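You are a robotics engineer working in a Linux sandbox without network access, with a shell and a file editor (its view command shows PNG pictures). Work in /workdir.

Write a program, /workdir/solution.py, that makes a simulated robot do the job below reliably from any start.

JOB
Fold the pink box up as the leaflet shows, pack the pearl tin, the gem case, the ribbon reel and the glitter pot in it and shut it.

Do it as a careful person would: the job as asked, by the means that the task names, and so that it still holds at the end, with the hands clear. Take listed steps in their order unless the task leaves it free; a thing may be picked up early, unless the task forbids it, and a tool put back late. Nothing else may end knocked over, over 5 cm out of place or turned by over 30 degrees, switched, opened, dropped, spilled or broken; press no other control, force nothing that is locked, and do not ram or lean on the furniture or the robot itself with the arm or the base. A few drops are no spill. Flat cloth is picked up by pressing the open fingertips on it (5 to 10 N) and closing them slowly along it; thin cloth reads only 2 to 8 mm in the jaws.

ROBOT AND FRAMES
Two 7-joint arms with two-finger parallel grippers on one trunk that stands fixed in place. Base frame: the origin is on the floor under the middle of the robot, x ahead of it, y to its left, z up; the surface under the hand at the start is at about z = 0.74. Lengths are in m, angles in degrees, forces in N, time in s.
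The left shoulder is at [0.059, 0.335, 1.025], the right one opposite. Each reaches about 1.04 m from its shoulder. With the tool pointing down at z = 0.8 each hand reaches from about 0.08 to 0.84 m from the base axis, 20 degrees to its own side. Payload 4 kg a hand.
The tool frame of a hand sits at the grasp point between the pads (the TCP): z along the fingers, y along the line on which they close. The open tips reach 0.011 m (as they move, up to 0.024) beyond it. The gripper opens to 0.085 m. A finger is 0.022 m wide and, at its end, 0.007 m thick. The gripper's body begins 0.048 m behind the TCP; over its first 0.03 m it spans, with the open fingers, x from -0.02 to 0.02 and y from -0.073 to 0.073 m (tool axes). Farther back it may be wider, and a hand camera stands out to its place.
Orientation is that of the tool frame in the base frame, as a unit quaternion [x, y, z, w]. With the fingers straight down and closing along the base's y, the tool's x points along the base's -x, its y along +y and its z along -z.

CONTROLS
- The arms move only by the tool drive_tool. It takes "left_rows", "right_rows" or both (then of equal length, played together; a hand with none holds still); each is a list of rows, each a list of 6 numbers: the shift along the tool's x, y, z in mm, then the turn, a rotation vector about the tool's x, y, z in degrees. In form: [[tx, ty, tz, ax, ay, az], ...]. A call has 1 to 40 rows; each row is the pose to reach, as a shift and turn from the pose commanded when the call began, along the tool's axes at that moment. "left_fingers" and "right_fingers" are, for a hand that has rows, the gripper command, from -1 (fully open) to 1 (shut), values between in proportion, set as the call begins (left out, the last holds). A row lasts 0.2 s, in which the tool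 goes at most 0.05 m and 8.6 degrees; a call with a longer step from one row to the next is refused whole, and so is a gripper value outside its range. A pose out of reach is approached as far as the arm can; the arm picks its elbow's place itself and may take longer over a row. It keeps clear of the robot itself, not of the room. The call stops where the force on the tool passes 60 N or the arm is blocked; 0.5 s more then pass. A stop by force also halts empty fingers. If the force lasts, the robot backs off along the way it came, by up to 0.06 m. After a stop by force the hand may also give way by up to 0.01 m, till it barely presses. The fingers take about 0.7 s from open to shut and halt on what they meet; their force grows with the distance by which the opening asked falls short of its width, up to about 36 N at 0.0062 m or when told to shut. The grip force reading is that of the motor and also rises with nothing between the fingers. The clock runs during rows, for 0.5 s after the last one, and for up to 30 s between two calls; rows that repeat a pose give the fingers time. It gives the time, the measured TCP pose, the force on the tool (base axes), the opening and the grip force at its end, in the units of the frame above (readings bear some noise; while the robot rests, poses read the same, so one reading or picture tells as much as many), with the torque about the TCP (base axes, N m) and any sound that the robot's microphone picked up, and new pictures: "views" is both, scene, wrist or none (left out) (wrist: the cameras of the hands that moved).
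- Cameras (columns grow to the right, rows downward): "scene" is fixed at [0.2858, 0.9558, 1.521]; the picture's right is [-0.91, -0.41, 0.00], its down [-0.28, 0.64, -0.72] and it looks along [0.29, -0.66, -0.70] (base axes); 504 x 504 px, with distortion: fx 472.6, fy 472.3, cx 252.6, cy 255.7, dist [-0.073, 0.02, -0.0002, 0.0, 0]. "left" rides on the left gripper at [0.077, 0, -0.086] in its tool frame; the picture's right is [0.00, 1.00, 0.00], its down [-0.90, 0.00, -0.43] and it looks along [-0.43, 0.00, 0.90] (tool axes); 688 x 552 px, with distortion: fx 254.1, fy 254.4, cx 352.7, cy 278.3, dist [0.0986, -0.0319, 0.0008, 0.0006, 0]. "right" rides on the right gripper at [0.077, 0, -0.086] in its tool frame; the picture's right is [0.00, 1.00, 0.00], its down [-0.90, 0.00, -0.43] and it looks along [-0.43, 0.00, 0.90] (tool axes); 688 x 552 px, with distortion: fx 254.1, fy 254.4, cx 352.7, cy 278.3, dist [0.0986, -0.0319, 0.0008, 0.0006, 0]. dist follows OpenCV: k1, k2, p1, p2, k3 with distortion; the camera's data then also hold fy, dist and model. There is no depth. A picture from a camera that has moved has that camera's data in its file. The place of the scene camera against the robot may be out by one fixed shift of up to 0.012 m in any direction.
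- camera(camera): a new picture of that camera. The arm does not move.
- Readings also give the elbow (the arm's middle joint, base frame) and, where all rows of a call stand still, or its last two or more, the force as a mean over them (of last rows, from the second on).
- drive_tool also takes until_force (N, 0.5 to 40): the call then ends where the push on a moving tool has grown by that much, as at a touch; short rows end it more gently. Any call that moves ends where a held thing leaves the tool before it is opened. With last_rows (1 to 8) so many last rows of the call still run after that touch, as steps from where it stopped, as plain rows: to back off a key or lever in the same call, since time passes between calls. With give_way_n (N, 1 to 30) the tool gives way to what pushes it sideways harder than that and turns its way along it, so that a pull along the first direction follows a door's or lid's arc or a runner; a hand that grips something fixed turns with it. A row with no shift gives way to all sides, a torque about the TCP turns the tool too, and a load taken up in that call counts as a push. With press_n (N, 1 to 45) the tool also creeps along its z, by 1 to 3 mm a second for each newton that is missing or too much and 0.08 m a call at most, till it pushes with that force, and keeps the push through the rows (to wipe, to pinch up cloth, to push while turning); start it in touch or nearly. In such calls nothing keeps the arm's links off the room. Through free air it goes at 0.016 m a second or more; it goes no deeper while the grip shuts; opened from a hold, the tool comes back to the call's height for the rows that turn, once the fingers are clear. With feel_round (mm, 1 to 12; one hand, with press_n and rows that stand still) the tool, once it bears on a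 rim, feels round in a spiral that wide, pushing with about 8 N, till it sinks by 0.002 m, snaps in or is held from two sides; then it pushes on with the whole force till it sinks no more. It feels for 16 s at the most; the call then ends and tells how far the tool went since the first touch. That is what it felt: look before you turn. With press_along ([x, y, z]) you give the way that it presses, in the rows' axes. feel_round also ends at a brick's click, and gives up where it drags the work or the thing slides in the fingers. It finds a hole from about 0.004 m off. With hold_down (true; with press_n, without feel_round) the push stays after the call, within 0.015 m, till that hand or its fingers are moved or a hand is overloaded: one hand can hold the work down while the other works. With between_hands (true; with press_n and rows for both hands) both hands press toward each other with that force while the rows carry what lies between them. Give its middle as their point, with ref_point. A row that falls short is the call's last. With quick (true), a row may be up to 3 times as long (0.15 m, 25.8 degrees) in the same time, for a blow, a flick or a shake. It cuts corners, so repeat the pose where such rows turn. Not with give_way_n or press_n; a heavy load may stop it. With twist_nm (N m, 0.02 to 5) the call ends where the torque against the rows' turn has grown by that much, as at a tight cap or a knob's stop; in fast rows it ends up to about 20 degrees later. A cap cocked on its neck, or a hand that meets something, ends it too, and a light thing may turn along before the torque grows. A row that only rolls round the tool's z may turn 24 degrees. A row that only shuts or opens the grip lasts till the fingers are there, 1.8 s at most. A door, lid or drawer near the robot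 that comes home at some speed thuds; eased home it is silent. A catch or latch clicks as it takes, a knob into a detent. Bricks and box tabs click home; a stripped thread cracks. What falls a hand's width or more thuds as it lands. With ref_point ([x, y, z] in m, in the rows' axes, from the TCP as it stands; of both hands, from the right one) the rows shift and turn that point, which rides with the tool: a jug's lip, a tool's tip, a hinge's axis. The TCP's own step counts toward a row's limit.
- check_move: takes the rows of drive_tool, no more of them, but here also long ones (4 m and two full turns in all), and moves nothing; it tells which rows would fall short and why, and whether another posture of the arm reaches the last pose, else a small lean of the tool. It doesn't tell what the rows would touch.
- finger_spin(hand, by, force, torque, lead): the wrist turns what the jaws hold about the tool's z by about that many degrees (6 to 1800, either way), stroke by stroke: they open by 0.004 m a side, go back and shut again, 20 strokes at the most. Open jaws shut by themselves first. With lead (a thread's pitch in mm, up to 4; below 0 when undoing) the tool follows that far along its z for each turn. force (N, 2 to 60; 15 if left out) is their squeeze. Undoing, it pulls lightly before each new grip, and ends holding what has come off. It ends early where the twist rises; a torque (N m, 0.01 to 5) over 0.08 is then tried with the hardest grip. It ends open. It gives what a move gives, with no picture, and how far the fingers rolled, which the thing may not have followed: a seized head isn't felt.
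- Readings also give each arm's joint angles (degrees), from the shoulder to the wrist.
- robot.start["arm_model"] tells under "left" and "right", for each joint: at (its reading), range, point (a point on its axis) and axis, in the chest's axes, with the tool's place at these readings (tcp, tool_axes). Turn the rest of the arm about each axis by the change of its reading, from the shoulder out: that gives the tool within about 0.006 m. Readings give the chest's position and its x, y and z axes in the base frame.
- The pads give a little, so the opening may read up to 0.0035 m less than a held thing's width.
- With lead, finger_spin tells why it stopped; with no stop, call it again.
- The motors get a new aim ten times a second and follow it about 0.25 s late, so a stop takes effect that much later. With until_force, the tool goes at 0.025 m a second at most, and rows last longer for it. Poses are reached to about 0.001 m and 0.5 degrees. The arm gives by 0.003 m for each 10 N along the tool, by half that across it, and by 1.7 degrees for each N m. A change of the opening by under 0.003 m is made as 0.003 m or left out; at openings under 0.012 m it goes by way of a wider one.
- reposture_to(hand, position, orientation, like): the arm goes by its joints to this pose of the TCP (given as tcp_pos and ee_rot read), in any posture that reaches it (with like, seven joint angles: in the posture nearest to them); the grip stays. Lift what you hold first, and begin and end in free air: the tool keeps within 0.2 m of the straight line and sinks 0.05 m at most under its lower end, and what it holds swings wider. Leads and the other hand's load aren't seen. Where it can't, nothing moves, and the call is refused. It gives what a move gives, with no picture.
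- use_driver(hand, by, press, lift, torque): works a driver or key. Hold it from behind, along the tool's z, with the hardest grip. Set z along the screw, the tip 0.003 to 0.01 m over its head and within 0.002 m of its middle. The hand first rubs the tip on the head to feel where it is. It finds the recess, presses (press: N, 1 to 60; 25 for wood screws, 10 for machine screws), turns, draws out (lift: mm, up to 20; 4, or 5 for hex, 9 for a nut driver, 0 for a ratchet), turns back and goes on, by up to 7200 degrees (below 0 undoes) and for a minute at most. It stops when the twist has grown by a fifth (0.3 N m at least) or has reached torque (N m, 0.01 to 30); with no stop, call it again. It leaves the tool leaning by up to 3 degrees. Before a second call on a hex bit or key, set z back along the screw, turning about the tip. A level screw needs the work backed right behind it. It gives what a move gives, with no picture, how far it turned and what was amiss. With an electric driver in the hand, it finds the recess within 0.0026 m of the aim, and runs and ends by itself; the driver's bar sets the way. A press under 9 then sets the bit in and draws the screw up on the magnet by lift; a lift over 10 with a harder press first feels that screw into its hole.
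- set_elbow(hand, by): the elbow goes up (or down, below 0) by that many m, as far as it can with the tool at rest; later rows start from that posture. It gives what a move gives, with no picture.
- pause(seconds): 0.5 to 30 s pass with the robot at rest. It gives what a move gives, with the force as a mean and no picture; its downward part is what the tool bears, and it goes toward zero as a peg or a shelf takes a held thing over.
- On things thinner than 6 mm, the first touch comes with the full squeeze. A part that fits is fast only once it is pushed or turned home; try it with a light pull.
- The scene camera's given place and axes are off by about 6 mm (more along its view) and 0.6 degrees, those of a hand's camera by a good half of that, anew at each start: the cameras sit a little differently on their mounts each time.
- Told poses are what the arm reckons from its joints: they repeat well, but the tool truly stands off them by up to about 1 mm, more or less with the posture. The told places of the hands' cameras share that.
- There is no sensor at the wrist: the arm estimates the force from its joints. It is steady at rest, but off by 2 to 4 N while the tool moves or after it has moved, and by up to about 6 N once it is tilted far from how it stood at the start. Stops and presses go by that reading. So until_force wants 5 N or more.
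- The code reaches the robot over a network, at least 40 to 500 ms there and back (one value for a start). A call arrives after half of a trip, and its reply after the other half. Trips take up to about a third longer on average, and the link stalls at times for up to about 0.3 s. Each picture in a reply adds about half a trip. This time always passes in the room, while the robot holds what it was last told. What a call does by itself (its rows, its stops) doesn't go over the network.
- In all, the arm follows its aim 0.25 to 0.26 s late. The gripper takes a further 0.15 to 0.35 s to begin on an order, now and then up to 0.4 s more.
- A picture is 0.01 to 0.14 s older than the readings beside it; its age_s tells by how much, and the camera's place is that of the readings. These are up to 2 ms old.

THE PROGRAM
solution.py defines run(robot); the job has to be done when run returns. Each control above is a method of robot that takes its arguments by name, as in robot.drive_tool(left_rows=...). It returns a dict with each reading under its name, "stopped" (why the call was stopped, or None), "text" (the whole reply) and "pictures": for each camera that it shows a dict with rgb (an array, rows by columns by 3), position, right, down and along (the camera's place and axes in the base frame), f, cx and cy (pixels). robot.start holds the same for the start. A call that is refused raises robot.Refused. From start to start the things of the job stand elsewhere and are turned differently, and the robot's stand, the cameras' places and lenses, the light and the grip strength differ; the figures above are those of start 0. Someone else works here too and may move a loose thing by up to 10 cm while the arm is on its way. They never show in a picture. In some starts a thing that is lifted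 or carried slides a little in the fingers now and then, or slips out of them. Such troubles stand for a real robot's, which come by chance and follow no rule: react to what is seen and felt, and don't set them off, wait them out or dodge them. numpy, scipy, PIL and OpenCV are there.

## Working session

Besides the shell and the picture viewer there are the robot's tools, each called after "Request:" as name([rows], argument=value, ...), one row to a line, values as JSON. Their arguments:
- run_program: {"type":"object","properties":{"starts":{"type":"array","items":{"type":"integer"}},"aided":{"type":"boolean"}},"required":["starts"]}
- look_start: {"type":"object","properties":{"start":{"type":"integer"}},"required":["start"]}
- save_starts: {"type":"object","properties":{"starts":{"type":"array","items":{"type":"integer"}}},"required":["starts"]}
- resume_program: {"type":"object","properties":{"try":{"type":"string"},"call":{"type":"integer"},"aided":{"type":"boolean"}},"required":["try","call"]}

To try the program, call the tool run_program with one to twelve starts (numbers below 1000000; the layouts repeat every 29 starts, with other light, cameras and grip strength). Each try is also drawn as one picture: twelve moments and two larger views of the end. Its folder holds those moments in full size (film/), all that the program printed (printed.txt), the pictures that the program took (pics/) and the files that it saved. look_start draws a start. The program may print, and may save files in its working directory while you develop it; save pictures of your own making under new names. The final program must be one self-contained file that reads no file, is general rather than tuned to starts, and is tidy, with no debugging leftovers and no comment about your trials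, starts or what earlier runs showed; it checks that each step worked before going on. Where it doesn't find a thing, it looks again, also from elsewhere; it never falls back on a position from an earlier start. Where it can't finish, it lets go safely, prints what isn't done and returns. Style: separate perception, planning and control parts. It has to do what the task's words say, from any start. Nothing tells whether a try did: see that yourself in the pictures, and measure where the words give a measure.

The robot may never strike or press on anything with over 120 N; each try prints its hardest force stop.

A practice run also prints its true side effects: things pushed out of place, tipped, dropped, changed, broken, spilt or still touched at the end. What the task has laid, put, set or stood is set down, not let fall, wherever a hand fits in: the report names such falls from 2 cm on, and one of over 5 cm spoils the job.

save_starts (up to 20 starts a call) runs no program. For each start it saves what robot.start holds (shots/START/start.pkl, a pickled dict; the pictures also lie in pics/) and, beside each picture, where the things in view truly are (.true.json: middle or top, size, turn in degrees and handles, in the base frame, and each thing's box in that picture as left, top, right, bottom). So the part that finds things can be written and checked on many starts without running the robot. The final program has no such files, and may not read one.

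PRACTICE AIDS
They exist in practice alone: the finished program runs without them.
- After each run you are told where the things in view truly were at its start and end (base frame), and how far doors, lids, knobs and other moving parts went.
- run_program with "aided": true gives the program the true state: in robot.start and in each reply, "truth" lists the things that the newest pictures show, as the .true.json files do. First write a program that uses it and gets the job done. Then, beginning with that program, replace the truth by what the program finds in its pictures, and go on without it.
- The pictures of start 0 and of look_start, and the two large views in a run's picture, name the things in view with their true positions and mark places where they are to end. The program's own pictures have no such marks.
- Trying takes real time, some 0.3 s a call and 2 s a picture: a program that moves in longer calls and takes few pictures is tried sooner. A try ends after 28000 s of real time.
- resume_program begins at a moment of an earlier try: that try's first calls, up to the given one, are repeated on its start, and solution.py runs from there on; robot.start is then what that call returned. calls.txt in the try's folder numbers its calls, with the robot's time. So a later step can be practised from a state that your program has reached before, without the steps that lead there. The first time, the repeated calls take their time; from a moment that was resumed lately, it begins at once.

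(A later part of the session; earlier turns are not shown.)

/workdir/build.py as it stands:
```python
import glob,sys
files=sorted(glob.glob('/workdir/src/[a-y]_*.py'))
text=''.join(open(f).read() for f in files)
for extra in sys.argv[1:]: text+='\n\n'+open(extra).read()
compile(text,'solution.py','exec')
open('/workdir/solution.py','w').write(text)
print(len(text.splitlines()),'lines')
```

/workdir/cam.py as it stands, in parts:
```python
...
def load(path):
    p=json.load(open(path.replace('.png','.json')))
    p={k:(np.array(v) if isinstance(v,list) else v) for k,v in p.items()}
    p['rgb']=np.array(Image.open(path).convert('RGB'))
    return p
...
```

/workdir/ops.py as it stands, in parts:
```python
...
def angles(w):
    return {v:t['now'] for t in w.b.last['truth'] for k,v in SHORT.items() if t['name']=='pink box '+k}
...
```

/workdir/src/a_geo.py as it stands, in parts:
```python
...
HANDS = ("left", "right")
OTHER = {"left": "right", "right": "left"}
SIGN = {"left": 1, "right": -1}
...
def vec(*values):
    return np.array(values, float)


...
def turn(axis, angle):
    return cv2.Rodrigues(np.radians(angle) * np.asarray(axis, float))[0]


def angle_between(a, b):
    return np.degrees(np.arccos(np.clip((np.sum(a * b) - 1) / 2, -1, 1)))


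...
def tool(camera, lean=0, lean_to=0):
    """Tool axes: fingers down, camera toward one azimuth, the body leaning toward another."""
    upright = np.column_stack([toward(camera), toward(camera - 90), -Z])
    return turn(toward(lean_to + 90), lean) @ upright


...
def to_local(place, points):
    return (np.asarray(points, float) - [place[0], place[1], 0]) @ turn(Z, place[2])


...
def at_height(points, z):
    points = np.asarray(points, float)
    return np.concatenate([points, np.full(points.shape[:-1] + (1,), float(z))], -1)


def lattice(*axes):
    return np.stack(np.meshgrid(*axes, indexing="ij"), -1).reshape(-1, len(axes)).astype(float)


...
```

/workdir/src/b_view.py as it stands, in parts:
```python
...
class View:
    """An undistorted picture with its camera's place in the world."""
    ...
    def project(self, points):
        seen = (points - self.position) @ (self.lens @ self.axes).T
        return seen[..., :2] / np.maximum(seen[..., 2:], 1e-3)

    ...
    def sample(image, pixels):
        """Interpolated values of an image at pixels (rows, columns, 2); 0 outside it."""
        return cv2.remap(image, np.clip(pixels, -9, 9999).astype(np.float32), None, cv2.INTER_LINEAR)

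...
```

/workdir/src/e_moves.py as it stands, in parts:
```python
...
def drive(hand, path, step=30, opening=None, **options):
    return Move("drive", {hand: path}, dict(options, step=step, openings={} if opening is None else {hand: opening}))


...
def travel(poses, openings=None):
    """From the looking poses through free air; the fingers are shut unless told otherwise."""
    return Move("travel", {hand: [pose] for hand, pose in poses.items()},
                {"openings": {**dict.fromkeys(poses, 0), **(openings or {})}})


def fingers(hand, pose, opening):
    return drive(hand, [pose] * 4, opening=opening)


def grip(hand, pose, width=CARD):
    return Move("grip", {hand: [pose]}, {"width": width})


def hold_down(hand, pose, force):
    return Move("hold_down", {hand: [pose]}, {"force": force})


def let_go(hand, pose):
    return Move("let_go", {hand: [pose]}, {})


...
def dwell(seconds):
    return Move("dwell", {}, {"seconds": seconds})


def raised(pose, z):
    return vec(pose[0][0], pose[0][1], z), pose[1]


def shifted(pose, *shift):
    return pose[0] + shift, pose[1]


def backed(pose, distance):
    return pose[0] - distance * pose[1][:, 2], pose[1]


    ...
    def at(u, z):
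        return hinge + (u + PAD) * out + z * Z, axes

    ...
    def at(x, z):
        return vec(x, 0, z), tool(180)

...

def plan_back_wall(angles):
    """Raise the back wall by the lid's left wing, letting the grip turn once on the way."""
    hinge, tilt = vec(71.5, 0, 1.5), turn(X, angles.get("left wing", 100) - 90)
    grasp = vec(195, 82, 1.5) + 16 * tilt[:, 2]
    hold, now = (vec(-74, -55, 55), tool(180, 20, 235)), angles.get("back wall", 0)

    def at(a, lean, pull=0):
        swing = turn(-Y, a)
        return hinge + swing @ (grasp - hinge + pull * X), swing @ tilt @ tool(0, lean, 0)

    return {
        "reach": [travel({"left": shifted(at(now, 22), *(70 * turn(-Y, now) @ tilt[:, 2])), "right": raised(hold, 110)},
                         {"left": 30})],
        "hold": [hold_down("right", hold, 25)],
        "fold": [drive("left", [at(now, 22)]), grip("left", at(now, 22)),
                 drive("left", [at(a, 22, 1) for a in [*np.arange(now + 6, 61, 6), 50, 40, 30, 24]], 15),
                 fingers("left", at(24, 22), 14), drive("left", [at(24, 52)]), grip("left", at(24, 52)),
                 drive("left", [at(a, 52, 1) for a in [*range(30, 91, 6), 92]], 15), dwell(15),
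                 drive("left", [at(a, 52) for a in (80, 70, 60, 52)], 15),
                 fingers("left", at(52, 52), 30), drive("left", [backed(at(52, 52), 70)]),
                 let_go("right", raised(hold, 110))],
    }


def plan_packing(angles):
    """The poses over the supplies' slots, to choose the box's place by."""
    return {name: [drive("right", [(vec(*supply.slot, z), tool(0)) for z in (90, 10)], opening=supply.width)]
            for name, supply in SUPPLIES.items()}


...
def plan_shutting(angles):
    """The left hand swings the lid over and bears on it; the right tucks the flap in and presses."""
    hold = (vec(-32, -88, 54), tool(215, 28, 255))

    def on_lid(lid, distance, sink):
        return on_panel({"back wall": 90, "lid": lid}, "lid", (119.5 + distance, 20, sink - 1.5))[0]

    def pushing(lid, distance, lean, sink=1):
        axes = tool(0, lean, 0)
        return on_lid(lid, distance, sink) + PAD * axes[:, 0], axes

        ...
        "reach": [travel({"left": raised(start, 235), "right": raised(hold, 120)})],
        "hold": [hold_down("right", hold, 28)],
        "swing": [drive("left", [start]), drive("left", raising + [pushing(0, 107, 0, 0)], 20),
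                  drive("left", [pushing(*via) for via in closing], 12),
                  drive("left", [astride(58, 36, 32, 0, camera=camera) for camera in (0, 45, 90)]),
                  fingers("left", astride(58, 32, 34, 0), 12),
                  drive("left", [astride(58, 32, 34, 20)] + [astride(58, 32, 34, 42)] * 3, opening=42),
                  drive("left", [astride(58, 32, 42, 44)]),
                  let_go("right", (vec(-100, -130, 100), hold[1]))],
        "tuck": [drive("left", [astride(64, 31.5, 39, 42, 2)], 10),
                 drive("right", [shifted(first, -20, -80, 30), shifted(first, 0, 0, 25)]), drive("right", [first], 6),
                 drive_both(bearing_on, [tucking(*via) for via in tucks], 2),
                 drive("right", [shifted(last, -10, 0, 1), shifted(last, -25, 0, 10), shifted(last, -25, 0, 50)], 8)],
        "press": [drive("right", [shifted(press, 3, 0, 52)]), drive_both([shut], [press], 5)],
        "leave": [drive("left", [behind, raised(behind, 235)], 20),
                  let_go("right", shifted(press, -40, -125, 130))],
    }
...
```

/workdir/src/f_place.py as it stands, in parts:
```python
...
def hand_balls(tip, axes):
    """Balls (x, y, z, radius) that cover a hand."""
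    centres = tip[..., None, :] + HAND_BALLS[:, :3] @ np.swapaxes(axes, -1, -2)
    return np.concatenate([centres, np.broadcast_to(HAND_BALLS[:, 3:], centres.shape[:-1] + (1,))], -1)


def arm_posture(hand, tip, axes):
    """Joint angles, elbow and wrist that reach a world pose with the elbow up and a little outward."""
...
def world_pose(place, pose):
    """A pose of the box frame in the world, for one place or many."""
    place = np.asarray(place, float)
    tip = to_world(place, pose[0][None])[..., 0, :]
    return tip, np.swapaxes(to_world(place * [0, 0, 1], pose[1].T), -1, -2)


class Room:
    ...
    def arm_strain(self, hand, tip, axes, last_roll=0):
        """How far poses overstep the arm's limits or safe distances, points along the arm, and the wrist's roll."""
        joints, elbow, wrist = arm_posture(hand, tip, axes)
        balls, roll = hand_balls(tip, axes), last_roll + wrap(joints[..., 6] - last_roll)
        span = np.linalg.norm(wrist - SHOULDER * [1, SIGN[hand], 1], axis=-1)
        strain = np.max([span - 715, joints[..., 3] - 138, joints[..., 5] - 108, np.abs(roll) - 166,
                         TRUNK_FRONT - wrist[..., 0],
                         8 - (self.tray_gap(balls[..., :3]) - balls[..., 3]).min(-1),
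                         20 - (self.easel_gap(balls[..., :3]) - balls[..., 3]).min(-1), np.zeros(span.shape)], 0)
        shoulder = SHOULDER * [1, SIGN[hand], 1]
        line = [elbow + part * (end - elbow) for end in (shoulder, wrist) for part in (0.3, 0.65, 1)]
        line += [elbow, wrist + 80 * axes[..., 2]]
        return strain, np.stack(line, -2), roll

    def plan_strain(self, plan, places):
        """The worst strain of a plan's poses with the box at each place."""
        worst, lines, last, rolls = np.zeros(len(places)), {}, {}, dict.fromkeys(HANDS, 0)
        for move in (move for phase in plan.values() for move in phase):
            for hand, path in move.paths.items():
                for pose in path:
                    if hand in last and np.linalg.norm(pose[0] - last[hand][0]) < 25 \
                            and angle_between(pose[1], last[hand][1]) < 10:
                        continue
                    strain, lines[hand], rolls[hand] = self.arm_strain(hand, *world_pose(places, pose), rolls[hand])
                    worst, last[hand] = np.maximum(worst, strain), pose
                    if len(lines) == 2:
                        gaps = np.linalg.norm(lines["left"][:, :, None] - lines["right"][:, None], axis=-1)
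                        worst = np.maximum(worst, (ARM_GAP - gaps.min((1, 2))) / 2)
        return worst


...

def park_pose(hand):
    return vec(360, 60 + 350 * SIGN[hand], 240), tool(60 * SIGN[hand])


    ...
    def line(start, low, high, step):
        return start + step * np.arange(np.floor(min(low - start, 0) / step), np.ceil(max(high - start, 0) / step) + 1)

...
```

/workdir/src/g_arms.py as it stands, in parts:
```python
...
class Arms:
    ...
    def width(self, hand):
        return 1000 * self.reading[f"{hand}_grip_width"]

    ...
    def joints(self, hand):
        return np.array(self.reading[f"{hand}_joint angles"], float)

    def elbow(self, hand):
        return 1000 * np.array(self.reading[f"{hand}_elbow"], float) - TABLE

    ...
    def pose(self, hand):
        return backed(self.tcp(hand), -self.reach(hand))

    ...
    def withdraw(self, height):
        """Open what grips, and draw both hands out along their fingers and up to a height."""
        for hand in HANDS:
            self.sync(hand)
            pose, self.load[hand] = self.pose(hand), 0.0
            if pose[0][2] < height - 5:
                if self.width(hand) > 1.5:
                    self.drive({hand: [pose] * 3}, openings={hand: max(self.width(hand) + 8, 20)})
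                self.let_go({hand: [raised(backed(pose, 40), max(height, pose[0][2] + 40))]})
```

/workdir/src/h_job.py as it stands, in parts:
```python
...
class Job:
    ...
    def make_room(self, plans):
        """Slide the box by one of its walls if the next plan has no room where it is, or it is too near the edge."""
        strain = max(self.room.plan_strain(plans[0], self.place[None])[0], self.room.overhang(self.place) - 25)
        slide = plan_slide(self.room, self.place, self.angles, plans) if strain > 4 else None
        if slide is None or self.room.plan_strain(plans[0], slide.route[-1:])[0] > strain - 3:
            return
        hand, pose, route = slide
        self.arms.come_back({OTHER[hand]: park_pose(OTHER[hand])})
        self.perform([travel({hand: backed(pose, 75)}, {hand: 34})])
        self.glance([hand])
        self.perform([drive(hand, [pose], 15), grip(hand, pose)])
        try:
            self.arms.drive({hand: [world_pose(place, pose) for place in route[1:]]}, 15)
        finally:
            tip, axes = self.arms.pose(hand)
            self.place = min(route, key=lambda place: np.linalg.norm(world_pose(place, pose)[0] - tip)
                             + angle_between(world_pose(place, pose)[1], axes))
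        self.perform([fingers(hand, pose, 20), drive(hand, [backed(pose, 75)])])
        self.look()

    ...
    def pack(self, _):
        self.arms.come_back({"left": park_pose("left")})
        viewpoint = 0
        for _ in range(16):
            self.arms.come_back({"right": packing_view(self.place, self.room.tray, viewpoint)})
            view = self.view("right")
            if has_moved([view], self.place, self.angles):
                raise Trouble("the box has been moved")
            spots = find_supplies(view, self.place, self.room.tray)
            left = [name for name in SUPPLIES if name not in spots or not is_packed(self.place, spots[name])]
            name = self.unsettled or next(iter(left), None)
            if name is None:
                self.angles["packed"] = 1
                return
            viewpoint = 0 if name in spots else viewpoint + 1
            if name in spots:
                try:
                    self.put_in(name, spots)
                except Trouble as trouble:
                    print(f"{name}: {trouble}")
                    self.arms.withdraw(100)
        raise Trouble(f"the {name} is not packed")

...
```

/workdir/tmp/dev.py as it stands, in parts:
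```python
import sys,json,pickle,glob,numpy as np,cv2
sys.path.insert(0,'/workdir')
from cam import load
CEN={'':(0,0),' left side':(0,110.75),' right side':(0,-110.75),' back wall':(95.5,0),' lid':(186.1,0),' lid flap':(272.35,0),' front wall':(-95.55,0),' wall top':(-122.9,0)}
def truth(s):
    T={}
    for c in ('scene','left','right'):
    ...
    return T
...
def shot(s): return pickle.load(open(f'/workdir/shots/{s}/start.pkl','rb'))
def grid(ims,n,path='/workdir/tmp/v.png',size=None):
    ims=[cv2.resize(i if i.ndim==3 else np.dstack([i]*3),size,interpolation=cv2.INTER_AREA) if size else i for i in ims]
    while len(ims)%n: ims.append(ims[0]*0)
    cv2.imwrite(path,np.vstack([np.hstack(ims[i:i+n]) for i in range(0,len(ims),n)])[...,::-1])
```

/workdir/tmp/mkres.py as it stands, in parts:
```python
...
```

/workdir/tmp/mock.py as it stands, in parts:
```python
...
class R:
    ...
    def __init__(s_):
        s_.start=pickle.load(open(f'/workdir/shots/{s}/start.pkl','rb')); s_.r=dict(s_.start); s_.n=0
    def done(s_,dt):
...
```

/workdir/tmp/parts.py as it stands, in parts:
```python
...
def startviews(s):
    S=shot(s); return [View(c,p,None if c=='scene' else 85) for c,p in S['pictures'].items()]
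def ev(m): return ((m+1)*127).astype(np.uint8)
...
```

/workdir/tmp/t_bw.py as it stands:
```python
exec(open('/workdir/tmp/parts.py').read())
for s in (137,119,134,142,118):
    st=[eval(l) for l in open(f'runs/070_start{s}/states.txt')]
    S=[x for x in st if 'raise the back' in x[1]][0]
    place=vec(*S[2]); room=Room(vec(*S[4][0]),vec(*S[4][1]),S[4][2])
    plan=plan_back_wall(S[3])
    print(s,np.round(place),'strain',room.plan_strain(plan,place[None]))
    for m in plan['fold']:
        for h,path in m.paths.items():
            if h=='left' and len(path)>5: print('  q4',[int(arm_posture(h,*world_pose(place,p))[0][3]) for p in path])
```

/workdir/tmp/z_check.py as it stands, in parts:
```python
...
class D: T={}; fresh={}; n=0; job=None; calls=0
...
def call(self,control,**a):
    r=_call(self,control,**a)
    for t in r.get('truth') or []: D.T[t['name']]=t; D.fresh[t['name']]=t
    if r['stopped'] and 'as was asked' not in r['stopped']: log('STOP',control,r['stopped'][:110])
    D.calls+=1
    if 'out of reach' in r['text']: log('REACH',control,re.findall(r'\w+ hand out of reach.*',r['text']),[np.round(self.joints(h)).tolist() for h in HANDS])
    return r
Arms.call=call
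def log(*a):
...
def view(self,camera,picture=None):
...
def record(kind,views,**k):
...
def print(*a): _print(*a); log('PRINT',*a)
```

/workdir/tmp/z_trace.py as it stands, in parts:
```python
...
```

View /workdir/runs/070_start134/film.png

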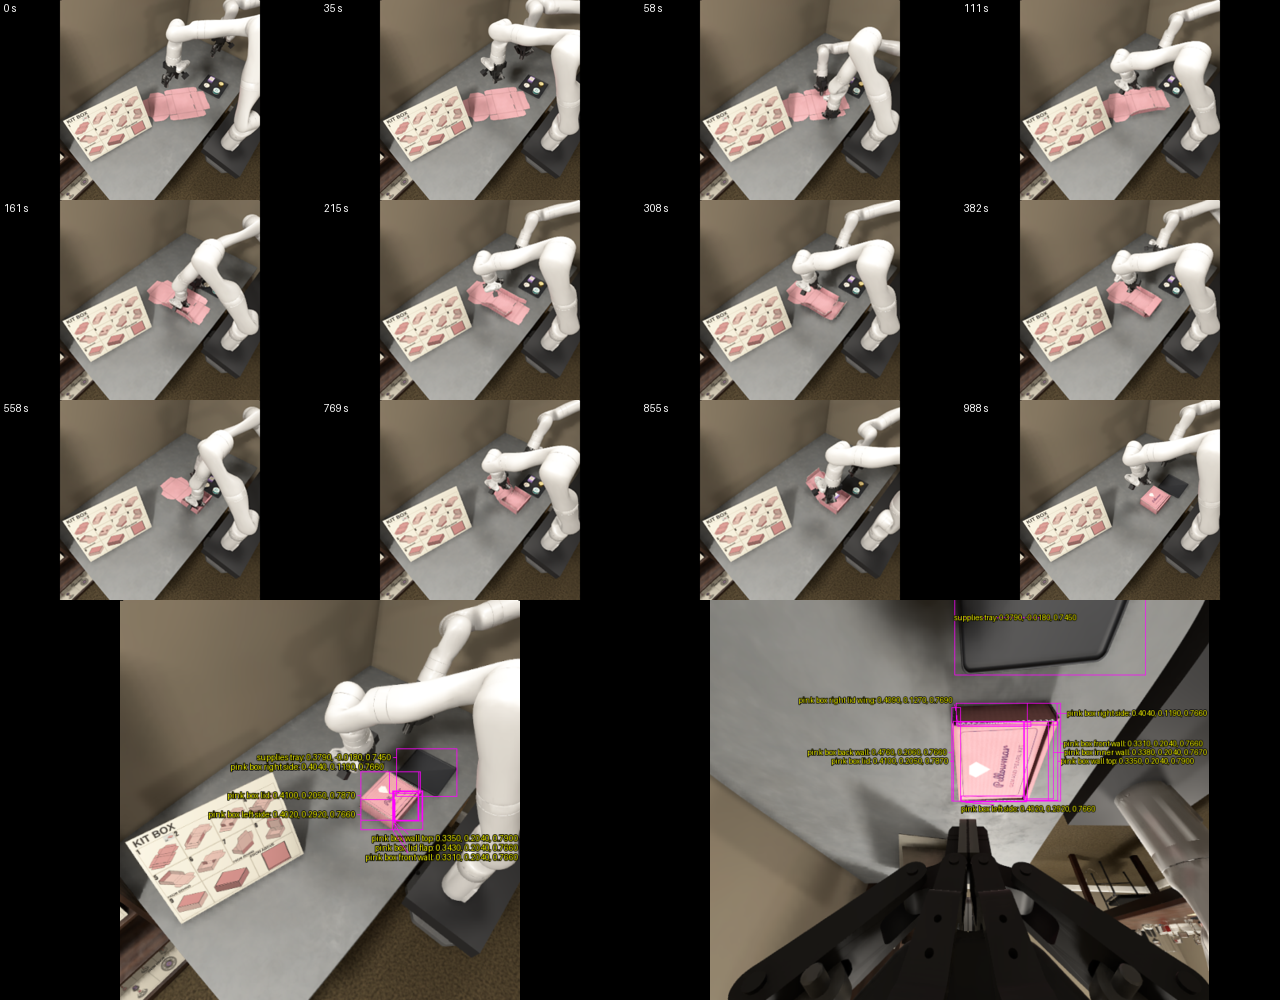

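```bash
cd /workdir; cat runs/070_start134/log.txt | cut -c1-200 | head -32; awk '$2>505 && $2<552' runs/070_start134/calls.txt; awk '$2>780 && $2<800' runs/070_start134/calls.txt; echo; awk '$2>872 && $2<956' runs/070_start142/calls.txt | tr '\n' ';'
```

```text
34s survey [456. 265.  52.] err [455.6 265.2  51.5] tray [378. -14.   6.] q0.60 err None easel [488. 558. -17.] edge 196.0
40s 2 look [456 265  52] err  q0.91  
111s 4 look [460 263  54] err  q0.89 LS 86/999 LFE -16/999 LBE -18/999 
147s 6 look [446 277   5] err  q0.90  
189s 8 look [447 279   5] err  q0.78 RS 88/999 RFE -13/999 RBE -13/999 
219s 10 look [449 281   5] err  q0.77 LFE 64/999 
244s 12 look [449 281   5] err  q0.79 RFE 79/999 
309s 14 look [452 281   5] err  q0.81 FW 22/999 IW 49/999 clicks 0
375s 16 look [454 280   4] err  q0.81 FW 56/999 WT 43/999 IW 70/999 clicks 0
433s 18 look [454 281   4] err  q0.66 FW 89/999 WT 86/999 IW 92/999 clicks 2
472s 20 look [456 284   5] err  q0.69 LBE 74/999 
511s 22 look [457 286   5] err  q0.69 LBE 104/999 
524s STOP reposture_to stopped (right hand): the arm was blocked (upper arm on something outside); the commanded pose is now the meas
550s 24 look [398 197   0] err  q0.66  
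585s 26 look [398 197   0] err  q0.71 RBE 102/999 
621s 28 look [401 200   0] err  q0.67 LW 101/999 
656s 30 look [402 202   0] err  q0.62 RW 101/999 
691s 32 look [402 203   0] err  q0.61 FLAP 45/999 
730s REACH drive_tool ['left hand out of reach, approached as far as the arm can: row 23 (row 23: joint 4 at its end (1 is at the shoulder); short by 0.005 m and 2.0 degrees)'] [[-5.0, 21.0, -36.0, 14
769s 34 look [403 203   0] err  q0.63 BW 38/999 
784s 36 supplies pea[  19 -175] gem[  23 -259] rib[ -65 -182] gli[ -61 -264]
787s 37 near 12 pearl tin [ 1. -1.]
791s PRINT pearl tin: something is in the fingers' way
797s 39 supplies pea[   0 -202] gem[  23 -260] rib[ -65 -182] gli[ -61 -264]
800s 40 near 12 pearl tin [0. 2.]
806s 41 near 30 pearl tin [-1.  0.]
821s 43 supplies pea[29 33] gem[  23 -259] rib[ -64 -182] gli[ -59 -266]
830s 44 near 12 gem case [-1. -2.]
835s 45 near 30 gem case [2. 0.]
855s 47 supplies pea[29 33] gem[ 27 -36] rib[ -65 -182] gli[ -61 -264]
859s 48 near 12 ribbon reel [0. 0.]
864s 49 near 30 ribbon reel [0. 2.]
242 505.7 s drive_tool
243 506.9 s drive_tool
244 508.8 s drive_tool
245 509.9 s drive_tool
246 511.4 s drive_tool
247 511.5 s camera
248 511.7 s camera
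249 517.6 s drive_tool
250 519.0 s drive_tool
251 523.5 s reposture_to
252 524.4 s drive_tool
253 525.9 s drive_tool
254 528.2 s reposture_to
255 529.6 s drive_tool
256 529.7 s camera
257 532.0 s drive_tool
258 533.4 s drive_tool
259 536.0 s drive_tool
260 538.0 s drive_tool
261 539.3 s drive_tool
262 542.6 s drive_tool
263 544.7 s drive_tool
264 547.6 s reposture_to
265 549.4 s reposture_to
266 550.2 s drive_tool
267 550.3 s camera
268 550.5 s camera
370 780.1 s drive_tool
371 783.0 s reposture_to
372 783.8 s drive_tool
373 783.9 s camera
374 787.2 s drive_tool
375 787.3 s camera
376 789.2 s drive_tool
377 790.9 s drive_tool
378 792.9 s drive_tool
379 793.9 s drive_tool
380 794.9 s drive_tool
381 796.2 s drive_tool
382 797.0 s drive_tool
383 797.1 s camera

380 872.5 s reposture_to;381 873.5 s drive_tool;382 873.9 s camera;383 874.4 s camera;384 878.2 s drive_tool;385 881.3 s drive_tool;386 885.8 s reposture_to;387 888.5 s drive_tool;388 888.9 s camera;389 889.3 s camera;390 891.3 s drive_tool;391 892.9 s drive_tool;392 895.7 s drive_tool;393 899.0 s drive_tool;394 902.7 s drive_tool;395 906.0 s drive_tool;396 907.6 s drive_tool;397 909.2 s drive_tool;398 910.2 s drive_tool;399 911.4 s drive_tool;400 913.0 s drive_tool;401 914.2 s drive_tool;402 916.8 s drive_tool;403 918.6 s drive_tool;404 926.2 s drive_tool;405 929.1 s drive_tool;406 930.3 s drive_tool;407 933.3 s drive_tool;408 936.7 s drive_tool;409 937.9 s drive_tool;410 939.9 s drive_tool;411 942.1 s drive_tool;412 944.5 s drive_tool;413 947.5 s drive_tool;414 953.5 s reposture_to;415 954.5 s drive_tool;416 954.8 s camera;417 955.3 s camera;
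```

```bash
cd /workdir; cat > tmp/t_wall.py <<'EOF'
exec(open('/workdir/tmp/parts.py').read())
import pickle,glob,os
for h in HANDS: print(h,[np.round(a) for a in arm_posture(h,*park_pose(h))])
tiles=[]
ds=sorted(glob.glob('/workdir/shots/*'),key=lambda p:int(os.path.basename(p)))
print([os.path.basename(d) for d in ds])
seen=set()
for d in ds:
    n=int(os.path.basename(d))
    if n%29 in seen: continue
    seen.add(n%29)
    S=pickle.load(open(d+'/start.pkl','rb'))
    v=View('scene',S['pictures']['scene'])
    xs,ys=np.arange(1000,100,-6),np.arange(0,-900,-6)
    px=v.project(at_height(lattice(xs,ys),0)).reshape(len(xs),len(ys),2)
    im=np.clip(v.sample(v.rgb,px),0,255).astype(np.uint8).copy()
    for y in (-400,-500,-600): cv2.line(im,(int(-y/6),0),(int(-y/6),12),(255,0,0),1); cv2.line(im,(int(-y/6),138),(int(-y/6),150),(255,0,0),1)
    cv2.putText(im,str(n%29),(2,14),0,0.5,(255,255,0),1); tiles.append(im)
tiles+=[tiles[0]*0]*(32-len(tiles))
cv2.imwrite('tmp/v.png',np.vstack([np.hstack(tiles[i:i+8]) for i in range(0,32,8)])[...,::-1])
EOF
OMP_NUM_THREADS=1 python3 tmp/t_wall.py
```

```text
left [array([-83.,  13., -82., 111.,  14.,  67., -64.]), array([ 71., 431., 695.]), array([360., 410., 574.])]
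right [array([-64.,  13., -85., 112.,  14.,  67., -87.]), array([ 101., -420.,  695.]), array([ 360., -290.,  574.])]
['0', '1', '2', '3', '4', '5', '6', '7', '8', '9', '10', '11', '12', '13', '14', '15', '16', '17', '18', '19', '20', '21', '22', '23', '24', '25', '26', '27', '28']
```

View /workdir/tmp/v.png

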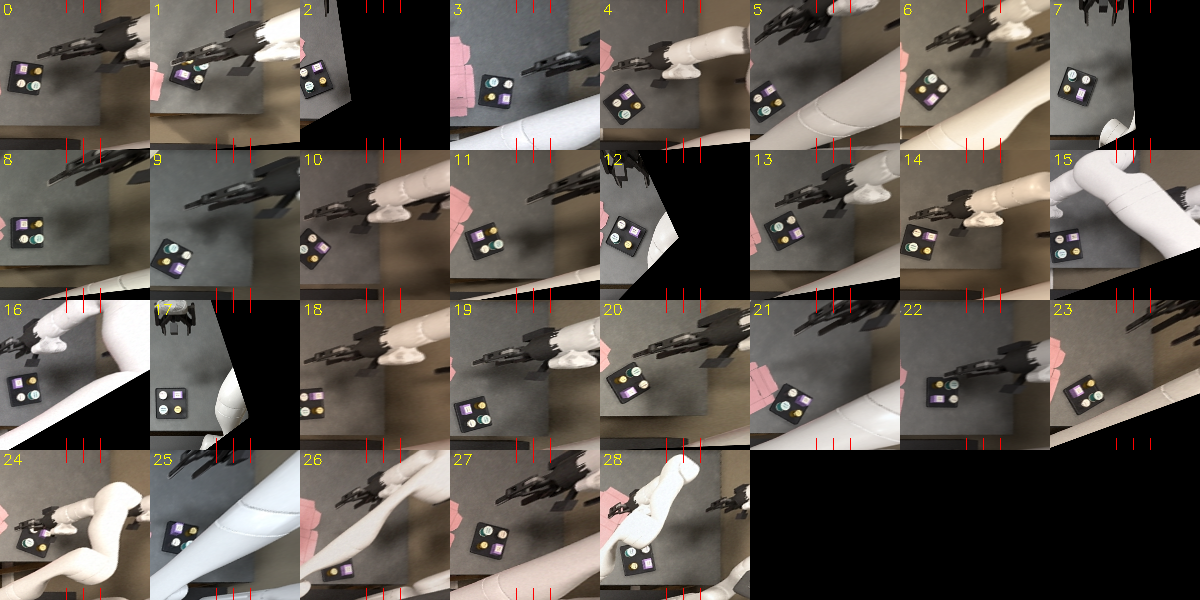

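```bash
cd /workdir; python3 - <<'EOF'
import re
def sub(path,old,new,n=1):
    s=open(path).read(); assert s.count(old)>=1,(path,old); open(path,'w').write(s.replace(old,new))
sub('src/g_arms.py','''            pose, self.load[hand] = self.pose(hand), 0.0
            if pose[0][2] < height - 5:
                if self.width(hand) > 1.5:
                    self.drive({hand: [pose] * 3}, openings={hand: max(self.width(hand) + 8, 20)})
                self.let_go({hand: [raised(backed(pose, 40), max(height, pose[0][2] + 40))]})
''','''            pose, width, self.load[hand] = self.pose(hand), self.width(hand), 0.0
            with suppress(Trouble):
                if width > 1.5:
                    self.drive({hand: [pose] * 4}, openings={hand: max(width + 8, 24)})
            with suppress(Trouble):
                if width > 1.5 or pose[0][2] < height - 5:
                    self.let_go({hand: [raised(backed(pose, 40), max(height, pose[0][2] + 40))]})
''')
sub('src/f_place.py','''                for pose in path:
                    if hand in last and np.linalg.norm(pose[0] - last[hand][0]) < 25 \\
                            and angle_between(pose[1], last[hand][1]) < 10:
                        continue
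''','''                for pose in path:
                    if hand in last and np.abs(hand_balls(*pose) - hand_balls(*last[hand])).max() < 18:
                        continue
''')
sub('src/f_place.py','''def park_pose(hand):
    return vec(360, 60 + 350 * SIGN[hand], 240), tool(60 * SIGN[hand])
''','''def park_pose(hand, other_ys):
    """Out of the way of the other hand, yet no farther out than need be: there may be a wall."""
    y = min(max(other_ys) + 330, 410) if hand == "left" else np.clip(min(other_ys) - 330, -290, -120)
    return vec(380, y, 240), tool(60 * SIGN[hand])
''')
sub('src/h_job.py','park_pose(OTHER[hand])','park_pose(OTHER[hand], world_pose(route, pose)[0][:, 1])')
sub('src/h_job.py','park_pose("left")','park_pose("left", [self.place[1] + 100])')
s=open('src/e_moves.py').read()
a=s.index('def plan_back_wall'); b=s.index('def plan_packing')
t=s[a:b].replace('at(24, 52)','at(24, 58)').replace('at(a, 52, 1)','at(a, 58, 1)').replace('at(a, 52) for','at(a, 58) for').replace('at(52, 52)','at(52, 58)').replace('[*np.arange(now + 6, 61, 6), 50, 40, 30, 24]','[*np.arange(now + 6, 56, 6), 58, 50, 40, 30, 24]')
open('src/e_moves.py','w').write(s[:a]+t+s[b:]); print(t)
EOF
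python3 - <<'EOF'
s=open('/workdir/tmp/z_check.py').read()
s=s.replace("    D.calls+=1\n","    D.calls+=1\n    if self.elbow('right')[1]<D.ey-8: D.ey=self.elbow('right')[1]; D.ey<-400 and D.job and log('ELBOW',control,np.round(self.elbow('right')),np.round(self.pose('right')[0]))\n")
s=s.replace("calls=0","calls=0; ey=0")
open('/workdir/tmp/z_check.py','w').write(s)
EOF
export OMP_NUM_THREADS=1; python3 tmp/t_bw.py; cat tmp/t_all.py; python3 tmp/mock.py 9 | tail -2
```

```text
def plan_back_wall(angles):
    """Raise the back wall by the lid's left wing, letting the grip turn once on the way."""
    hinge, tilt = vec(71.5, 0, 1.5), turn(X, angles.get("left wing", 100) - 90)
    grasp = vec(195, 82, 1.5) + 16 * tilt[:, 2]
    hold, now = (vec(-74, -55, 55), tool(180, 20, 235)), angles.get("back wall", 0)

    def at(a, lean, pull=0):
        swing = turn(-Y, a)
        return hinge + swing @ (grasp - hinge + pull * X), swing @ tilt @ tool(0, lean, 0)

    return {
        "reach": [travel({"left": shifted(at(now, 22), *(70 * turn(-Y, now) @ tilt[:, 2])), "right": raised(hold, 110)},
                         {"left": 30})],
        "hold": [hold_down("right", hold, 25)],
        "fold": [drive("left", [at(now, 22)]), grip("left", at(now, 22)),
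                 drive("left", [at(a, 22, 1) for a in [*np.arange(now + 6, 56, 6), 58, 50, 40, 30, 24]], 15),
                 fingers("left", at(24, 22), 14), drive("left", [at(24, 58)]), grip("left", at(24, 58)),
                 drive("left", [at(a, 58, 1) for a in [*range(30, 91, 6), 92]], 15), dwell(15),
                 drive("left", [at(a, 58) for a in (80, 70, 60, 52)], 15),
                 fingers("left", at(52, 58), 30), drive("left", [backed(at(52, 58), 70)]),
                 let_go("right", raised(hold, 110))],
    }



137 [365. 119. -22.] strain [18.]
  q4 [54, 65, 75, 84, 93, 102, 110, 118, 126, 131, 121, 107, 93, 84]
  q4 [36, 51, 63, 74, 85, 94, 103, 112, 121, 130, 138, 141]
119 [352. 124. -21.] strain [7.6]
  q4 [59, 69, 78, 87, 96, 104, 112, 120, 128, 133, 123, 110, 96, 87]
  q4 [42, 56, 68, 78, 88, 97, 106, 115, 123, 132, 140, 143]
134 [402. 203.  -0.] strain [6.8]
  q4 [59, 69, 78, 87, 96, 104, 112, 119, 127, 132, 122, 109, 96, 87]
  q4 [43, 57, 68, 78, 88, 97, 106, 115, 123, 131, 139, 142]
142 [411. 171.   3.] strain [9.6]
  q4 [55, 66, 75, 84, 93, 101, 109, 116, 124, 128, 119, 106, 93, 84]
  q4 [40, 54, 66, 76, 86, 95, 104, 112, 120, 128, 136, 139]
118 [415. 176.  -0.] strain [16.9]
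  q4 [53, 64, 74, 83, 92, 100, 108, 116, 124, 129, 119, 106, 92, 83]
  q4 [36, 51, 63, 74, 84, 94, 103, 111, 120, 128, 136, 139]
exec(open('/workdir/tmp/parts.py').read())
L=pickle.load(open('/workdir/tmp/layouts.pkl','rb'))
class J: pass
for s in map(int,sys.argv[1:]):
    j=J(); j.room=Room(L[s]['tray'],L[s]['easel'],L[s]['edge']); j.place=L[s]['box'].copy(); A={}; out=f"{s} edge {L[s]['edge']:.0f} {np.round(j.place).astype(int)}"
    steps=list_steps(j)
    for k,st in enumerate(steps):
        plans=plans_ahead(steps[k:],A); strain=j.room.plan_strain(plans[0],j.place[None])[0]
        sl=plan_slide(j.room,j.place,A,plans) if strain>4 else None
        if sl is not None and j.room.plan_strain(plans[0],sl.route[-1:])[0]<=strain-3:
            j.place=sl.route[-1]; strain=j.room.plan_strain(plans[0],j.place[None])[0]; out+=f" {k}>{np.round(j.place).astype(int)}"
        if strain>2: out+=f" !{k}:{strain:.0f}"
        A={**A,**{n:u for n,(u,_) in st.leaves.items()}}
    print(out,'over %.0f'%j.room.overhang(j.place),flush=True)
646 [382. 149.   1.] ['back wall', 'lid', 'flap']
301 calls 646.1999999999997
```

```bash
cd /workdir; python3 - <<'EOF'
s=open('src/e_moves.py').read()
a=s.index('def plan_back_wall'); b=s.index('def plan_packing')
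t='''def plan_back_wall(angles):
    """Raise the back wall by the lid's left wing, taking a new grip on the way to spare the elbow."""
    hinge, tilt = vec(71.5, 0, 1.5), turn(X, angles.get("left wing", 100) - 90)
    grasp = vec(195, 82, 1.5) + 16 * tilt[:, 2]
    hold, now = (vec(-74, -55, 55), tool(180, 20, 235)), angles.get("back wall", 0)

    def at(lean, a, pull=0):
        swing = turn(-Y, a)
        return hinge + swing @ (grasp - hinge + pull * X), swing @ tilt @ tool(0, lean, 0)

    first, second = partial(at, 24), partial(at, 56)
    above = shifted(first(now), *(70 * turn(-Y, now) @ tilt[:, 2]))
    return {
        "reach": [travel({"left": above, "right": raised(hold, 110)}, {"left": 30})],
        "hold": [hold_down("right", hold, 25)],
        "fold": [drive("left", [first(now)]), grip("left", first(now)),
                 drive("left", [first(a, 1) for a in [*np.arange(now + 6, 60, 6), 62, 50, 40, 32, 26]], 15),
                 fingers("left", first(26), 14), drive("left", [second(26)]), grip("left", second(26)),
                 drive("left", [second(a, 1) for a in range(32, 93, 6)], 15), dwell(15),
                 drive("left", [second(a) for a in (80, 70, 60, 52)], 15),
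                 fingers("left", second(52), 30), drive("left", [backed(second(52), 70)]),
                 let_go("right", raised(hold, 110))],
    }


'''
open('src/e_moves.py','w').write(s[:a]+t+s[b:])
s=open('src/f_place.py').read()
s=s.replace("joints[..., 3] - 138,","2 * (joints[..., 3] - 141),")
s=s.replace('''                for pose in path:
                    if hand in last and np.abs(hand_balls(*pose) - hand_balls(*last[hand])).max() < 18:
                        continue
''','''                for pose in path:
                    if hand in last and np.abs(hand_balls(*pose) - hand_balls(*last[hand])).max() < 12:
                        continue
''')
open('src/f_place.py','w').write(s)
EOF
export OMP_NUM_THREADS=1; python3 tmp/t_bw.py; (time python3 tmp/t_all.py 0 1 2 3 4 5 6 7 8 9 10 11 12 13 14 > tmp/o1) 2>&1 | grep real & python3 tmp/t_all.py 15 16 17 18 19 20 21 22 23 24 25 26 27 28 > tmp/o2; wait; cat tmp/o1 tmp/o2
```

```text
137 [365. 119. -22.] strain [5.2]
  q4 [50, 62, 72, 82, 91, 99, 108, 116, 124, 134, 118, 105, 94, 85]
  q4 [45, 59, 70, 81, 90, 100, 109, 117, 126, 135, 143]
119 [352. 124. -21.] strain [9.4]
  q4 [55, 66, 76, 85, 94, 102, 110, 118, 126, 136, 121, 107, 96, 88]
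  q4 [51, 63, 74, 84, 93, 102, 111, 120, 128, 137, 145]
134 [402. 203.  -0.] strain [7.1]
  q4 [55, 66, 75, 85, 93, 102, 110, 117, 125, 135, 120, 107, 96, 87]
  q4 [51, 63, 74, 84, 93, 102, 111, 119, 128, 136, 144]
142 [411. 171.   3.] strain [0.]
  q4 [52, 63, 73, 82, 90, 99, 107, 114, 122, 131, 117, 104, 93, 85]
  q4 [49, 61, 72, 82, 91, 100, 109, 117, 125, 133, 140]
118 [415. 176.  -0.] strain [2.5]
  q4 [49, 61, 71, 81, 89, 98, 106, 114, 122, 132, 117, 103, 92, 84]
  q4 [45, 59, 70, 80, 90, 99, 108, 116, 125, 133, 141]
real	1m27.303s
0 edge 255 [520 167  13] 7>[400 167   3] over -70
1 edge 150 [530 141  78] !0:3 1>[485  66  -2] 10>[395 156   3] over -169
2 edge 300 [565 209 -39] 1>[445 194   1] 8>[400 179   1] !11:3 over -26
3 edge 246 [473  16   4] 1>[503  31  -6] 8>[398  46   9] 13>[398 106  -6] over -71
4 edge 243 [520 155 -32] 1>[490 155  -2] 8>[385 140   3] over -66
5 edge 201 [474 222 -32] 1>[564 177  -7] 7>[399 162   3] over -123
6 edge 255 [459 120  -9] 1>[444 165   1] !8:3 9>[399 150   1] over -71
7 edge 198 [381 155  12] 2>[486  80  -3] 10>[396 155   2] over -123
8 edge 306 [498 170 125] 1>[438 140   0] 3>[438 125   5] 10>[408 125   0] 11>[393 125   0] over -15
9 edge 198 [382 194  -4] 2>[517 119  -4] 8>[397 134   1] over -125
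10 edge 198 [401 259   9] 2>[431 214   4] 8>[401 184  -1] 11>[416 184   9] 13>[416 184  -6] over -138
11 edge 246 [508  93 -30] 1>[463  93   0] 10>[403 153   0] over -86
12 edge 204 [414 136 -20] 1>[459 136   0] 9>[399 151   0] over -123
13 edge 288 [527 105  24] 2>[512  60  -6] 10>[407 180  -1] !11:2 over -45
14 edge 300 [478 159  -2] 1>[448 189   3] 8>[403 174   3] over -26
15 edge 300 [532 230 -16] 3>[427 200   9] 8>[412 185  -1] !11:2 over -39
16 edge 252 [494 212 120] 1>[449 137   0] !9:2 10>[404 167   0] over -80
17 edge 222 [400 143   3] 1>[475 128  -2] 9>[385 143   3] over -87
18 edge 195 [456 265  51] !0:21 1>[441 265   6] 7>[411 190  -4] !10:2 !11:3 over -139
19 edge 192 [432 195 -30] 1>[507 135  -5] 8>[402 150   0] over -138
20 edge 306 [524 235 -46] 3>[419 145   9] 9>[404 160  -1] over -25
21 edge 207 [442  52 118] 1>[472  52  -2] !4:3 10>[397  52   8] 13>[397  97  -2] over -115
22 edge 198 [374 134 -12] 1>[509  44  -7] 10>[389 134   3] !13:3 over -116
23 edge 249 [500 104 -20] 1>[455 119   0] 10>[410 179   0] over -89
24 edge 354 [571 126 131] 1>[496  66  -4] 10>[466 126  26] 13>[436 171   1] over -10
25 edge 210 [460 168 143] 1>[475  93  -2] 10>[385 138   3] !13:3 over -99
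26 edge 204 [412  62 -13] 1>[487  62  -3] 10>[397 152   2] over -118
27 edge 255 [419 163 -27] 1>[479  88  -2] 10>[389 148   3] !13:2 over -58
28 edge 198 [489  61 -31] 1>[504  61  -6] 8>[399 121  -1] !10:3 over -129
```

```bash
cd /workdir; python3 tmp/mkres.py runs/070_start142 'shut' 1; sed -i 's/for k in range(i,min(len(steps),i+1)): job.carry_out(steps\[k\],steps\[k+1:\])/job.shut(steps[i].plan(job.angles)); job.look({n:u for n,(u,_) in steps[i].leaves.items()})/' tmp/z_res.py; cat > tmp/z_pics.py <<'EOF'
_note=note
def note(self,label):
    _note(self,label)
    if D.k<7: record('hold',[self.view('right')],place=self.place,angles=dict(self.angles)); log('   right tip',np.round(to_local(self.place,self.arms.pose('right')[0]),1),np.round(self.arms.joints('right')))
    D.k+=1
EOF
python3 build.py tmp/z_check.py tmp/z_trace.py tmp/z_pics.py tmp/z_res.py
```

```text
call 383 shut the lid
1820 lines
```

Request:
resume_program(try="070_start142", call=383, aided=true)

```text
start 142: the program ran to its end; ended at 981 s after 75 calls; force stops 0; side effects: none; picture: runs/071_start142/film.png
truly, at the start (base frame, m): pink box middle [0.412, 0.062, 0.741], turned -103.0 degrees; pearl tin middle [0.354, -0.233, 0.754], turned -171.0 degrees; pink box inside top [0.413, 0.061, 0.743], turned -103.0 degrees; gem case middle [0.271, -0.246, 0.754], turned -171.0 degrees; ribbon reel middle [0.341, -0.15, 0.754], turned -171.0 degrees; glitter pot middle [0.258, -0.163, 0.754], turned -171.0 degrees; pink box right side middle [0.387, -0.046, 0.741], turned to 0.0 degrees (shut 90.0, open 0.0); pink box right front ear middle [0.292, -0.024, 0.741], turned to -0.0 degrees (shut 90.0, open 0.0); pink box front wall middle [0.318, 0.083, 0.741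], turned to -0.0 degrees (shut 90.0, open 0.0); pink box wall top middle [0.292, 0.09, 0.741], turned to -0.0 degrees (shut 90.0, open 0.0); pink box right back ear middle [0.48, -0.067, 0.741], turned to 0.0 degrees (shut 90.0, open 0.0); pink box back wall middle [0.505, 0.04, 0.741], turned to -0.0 degrees (shut 90.0, open 0.0); pink box inner wall middle [0.266, 0.096, 0.741], turned to 0.0 degrees (shut 90.0, open 0.0); pink box left side middle [0.437, 0.17, 0.741], turned to 0.0 degrees (shut 90.0, open 0.0); pink box left front ear middle [0.342, 0.191, 0.741], turned to -0.0 degrees (shut 90.0, open 0.0); pink box left back ear middle [0.529, 0.148, 0.741], turned to 0.0 degrees (shut 90.0, open 0.0)
truly, at the end (base frame, m): pink box right lid wing middle [0.421, 0.098, 0.77], turned to 100.9 degrees (shut 90.0, open 0.0); pink box left lid wing middle [0.409, 0.255, 0.77], turned to 101.0 degrees (shut 90.0, open 0.0); pink box right side middle [0.417, 0.091, 0.766], turned to 91.5 degrees (shut 90.0, open 0.0); pink box left side middle [0.404, 0.263, 0.766], turned to 89.5 degrees (shut 90.0, open 0.0); pink box lid middle [0.418, 0.177, 0.788], turned to 94.0 degrees (shut 90.0, open 0.0); pink box back wall middle [0.483, 0.182, 0.766], turned to 87.6 degrees (shut 90.0, open 0.0); pink box wall top middle [0.343, 0.171, 0.79], turned to 82.2 degrees (shut 90.0, open 0.0); pink box lid flap middle [0.351, 0.172, 0.766], turned to 85.8 degrees (shut 90.0, open 0.0); pink box inner wall middle [0.346, 0.171, 0.767], turned to 96.9 degrees (shut 90.0, open 0.0); pink box front wall middle [0.339, 0.171, 0.766], turned to 89.5 degrees (shut 90.0, open 0.0); supplies tray middle [0.306, -0.198, 0.745], turned -171.0 degrees; box leaflet middle [0.72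, 0.563, 0.873], turned -75.0 degrees
truly, parts that move: pink box right side turns from 90 (shut) to 0 (open) degrees: 0 at the start, 0 to 146.5 on the way, 91.5 at the end; pink box right front ear turns from 90 (shut) to 0 (open) degrees: -0 at the start, -27.9 to 150.8 on the way, 89.6 at the end; pink box front wall turns from 90 (shut) to 0 (open) degrees: -0 at the start, -0.1 to 90.6 on the way, 89.5 at the end; pink box wall top turns from 90 (shut) to 0 (open) degrees: -0 at the start, -0 to 83.5 on the way, 82.2 at the end; pink box right back ear turns from 90 (shut) to 0 (open) degrees: 0 at the start, -27.9 to 171 on the way, 92.3 at the end; pink box back wall turns from 90 (shut) to 0 (open) degrees: -0 at the start, -0.4 to 90.9 on the way, 87.6 at the end; pink box inner wall turns from 90 (shut) to 0 (open) degrees: 0 at the start, 0 to 127.2 on the way, 96.9 at the end; pink box left side turns from 90 (shut) to 0 (open) degrees: 0 at the start, 0 to 147.3 on the way, 89.5 at the end
```

```bash
cd /workdir; cat runs/071_start142/log.txt
```

```text
889s    travel left+right box [1.2 1.5] -0.7 BW 40 LID -0 FLAP 52 LW 101 RW 102 FW 89 [ 0  1 -2] [-1 -1  0]
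889s    right tip [-30.9 -87.9 120. ] [ 12.  34. -42. 113.  23.  17. 154.]
895s    hold_down right box [1.2 1.5] -0.7 BW 40 LID -0 FLAP 52 LW 101 RW 102 FW 90 [ 1  1 -1] [-5 -7 25]
895s    right tip [-30.9 -86.7  47. ] [ 21.  41. -29. 117.  29.   3. 151.]
898s    drive left box [1.3 2.5] -0.7 BW 40 LID -0 FLAP 52 LW 101 RW 102 FW 90 [ 0  0 -1] [-5 -8 26]
898s    right tip [-30.4 -86.7  46.5] [ 21.  41. -29. 117.  29.   2. 151.]
903s    drive left box [1.3 3.5] -0.7 BW 40 LID 6 FLAP 52 LW 101 RW 102 FW 90 [ 1 -1  0] [-4 -8 26]
903s    right tip [-29.8 -86.9  46.1] [ 21.  41. -29. 117.  29.   2. 151.]
908s    drive left box [1.3 3.5] -0.1 BW 91 LID 57 FLAP 52 LW 101 RW 101 FW 90 [1 1 4] [-4 -9 27]
908s    right tip [-29.  -86.6  45.5] [ 21.  41. -28. 117.  29.   2. 150.]
912s    drive left box [1.4 4.5] -0.1 BW 91 LID 56 FLAP 52 LW 101 RW 101 FW 90 [2 2 2] [-3 -9 27]
912s    right tip [-28.8 -86.1  45.4] [ 21.  41. -28. 117.  29.   2. 150.]
914s    drive left box [0.4 4.6] 0.4 BW 91 LID 56 FLAP 52 LW 101 RW 101 FW 90 [2 1 3] [-4 -8 26]
914s    right tip [-28.7 -86.5  44.9] [ 21.  41. -28. 117.  29.   1. 150.]
917s    drive left box [0.4 5.6] 0.4 BW 91 LID 57 FLAP 52 LW 101 RW 101 FW 90 [2 1 1] [-4 -9 27]
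919s    drive left box [0.4 5.6] 0.7 BW 91 LID 56 FLAP 52 LW 101 RW 101 FW 90 [2 2 2] [-4 -9 27]
922s    let_go right box [0.4 5.6] 0.4 BW 91 LID 55 FLAP 51 LW 101 RW 101 FW 90 [2 0 2] [-1 -1  0]
923s    drive left box [-0.6  5.6] 0.7 BW 91 LID 62 FLAP 51 LW 101 RW 101 FW 90 [0 0 3] [-1 -1  0]
927s    drive right box [-0.6  5.6] 0.7 BW 91 LID 62 FLAP 51 LW 101 RW 101 FW 90 [0 0 3] [ 0 -1 -1]
929s    drive right box [-0.6  5.6] 0.7 BW 91 LID 62 FLAP 52 LW 101 RW 101 FW 90 [0 0 2] [-1 -1 -1]
932s    via0 box [-0.6  5.6] 0.7 BW 91 LID 63 FLAP 64 LW 101 RW 101 FW 90 [0 1 0] [-2 -2  0]
934s    via1 box [0.4 5.6] 0.7 BW 87 LID 68 FLAP 69 LW 101 RW 101 FW 90 [1 0 0] [-3 -1  0]
936s    via2 box [1.4 5.5] 0.7 BW 86 LID 70 FLAP 80 LW 101 RW 101 FW 90 [2 0 1] [-4 -1  0]
938s    via3 box [1.4 5.5] 0.7 BW 85 LID 70 FLAP 92 LW 101 RW 101 FW 90 [3 0 1] [-4 -1  0]
940s    via4 box [1.4 5.5] 0.7 BW 85 LID 70 FLAP 105 LW 101 RW 101 FW 90 [3 0 1] [-4 -2  0]
942s    via5 box [1.4 5.5] 0.7 BW 86 LID 74 FLAP 104 LW 101 RW 101 FW 90 [3 1 2] [-3 -1 -1]
944s    via6 box [1.4 5.5] 0.7 BW 86 LID 78 FLAP 100 LW 101 RW 101 FW 90 [4 1 4] [-4  0 -1]
947s    via7 box [1.4 5.5] 1.2 BW 86 LID 81 FLAP 98 LW 101 RW 101 FW 90 [4 2 4] [-4 -1 -1]
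950s    drive right box [1.4 5.5] 1.0 BW 86 LID 82 FLAP 92 LW 101 RW 101 FW 89 [4 2 4] [-1 -1 -1]
952s    drive right box [1.4 5.5] 1.0 BW 87 LID 82 FLAP 92 LW 101 RW 101 FW 89 [3 2 3] [ 0 -1 -1]
956s STOP drive_tool stopped in row 11 (left hand): the held thing left the tool; the commanded pose is now the measured one
957s    drive left+right box [0.4 4.6] 1.0 BW 88 LID 94 FLAP 86 LW 101 RW 101 FW 90 [ 1 -2 -1] [-2 -1  0]
961s    drive left box [0.4 4.6] 1.0 BW 88 LID 94 FLAP 86 LW 101 RW 101 FW 90 [0 0 0] [-2 -1  0]
965s    let_go right box [0.4 4.6] 1.0 BW 88 LID 94 FLAP 86 LW 101 RW 101 FW 90 [-1  0  0] [-1 -2 -1]
980s 9 look [412 177   5] err [0.9 0.5 0.2] q0.78 BW 87/88 LID 94/94 FLAP 86/86 
```

```bash
cd /workdir; python3 - <<'EOF'
s=open('src/e_moves.py').read()
s=s.replace("hold = (vec(-32, -88, 54), tool(215, 28, 255))","hold = (vec(-68, -67, 62), tool(90, 35, 270))")
s=s.replace('let_go("right", (vec(-100, -130, 100), hold[1]))]','let_go("right", (vec(-110, -120, 105), tool(135, 20, 250)))]')
open('src/e_moves.py','w').write(s)
EOF
export OMP_NUM_THREADS=1; python3 tmp/t_all.py 0 3 8 10 22 24 25 27 & python3 build.py tmp/z_check.py tmp/z_trace.py tmp/z_pics.py tmp/z_res.py; wait
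```

```text
1820 lines
0 edge 255 [520 167  13] 7>[400 152   3] over -70
3 edge 246 [473  16   4] 1>[503  31  -6] 8>[398  46   9] over -68
8 edge 306 [498 170 125] 1>[438 140   0] 3>[438 125   5] 10>[393  95   5] over -9
10 edge 198 [401 259   9] 2>[431 214   4] 8>[401 184  -1] 11>[416 184   9] over -134
22 edge 198 [374 134 -12] 1>[509  44  -7] 10>[389 119   3] over -116
24 edge 354 [571 126 131] 1>[496  66  -4] 10>[466 126  26] over -10
25 edge 210 [460 168 143] 1>[475  93  -2] 10>[400 108   3] over -114
27 edge 255 [419 163 -27] 1>[479  88  -2] 10>[389  88   3] over -58
```

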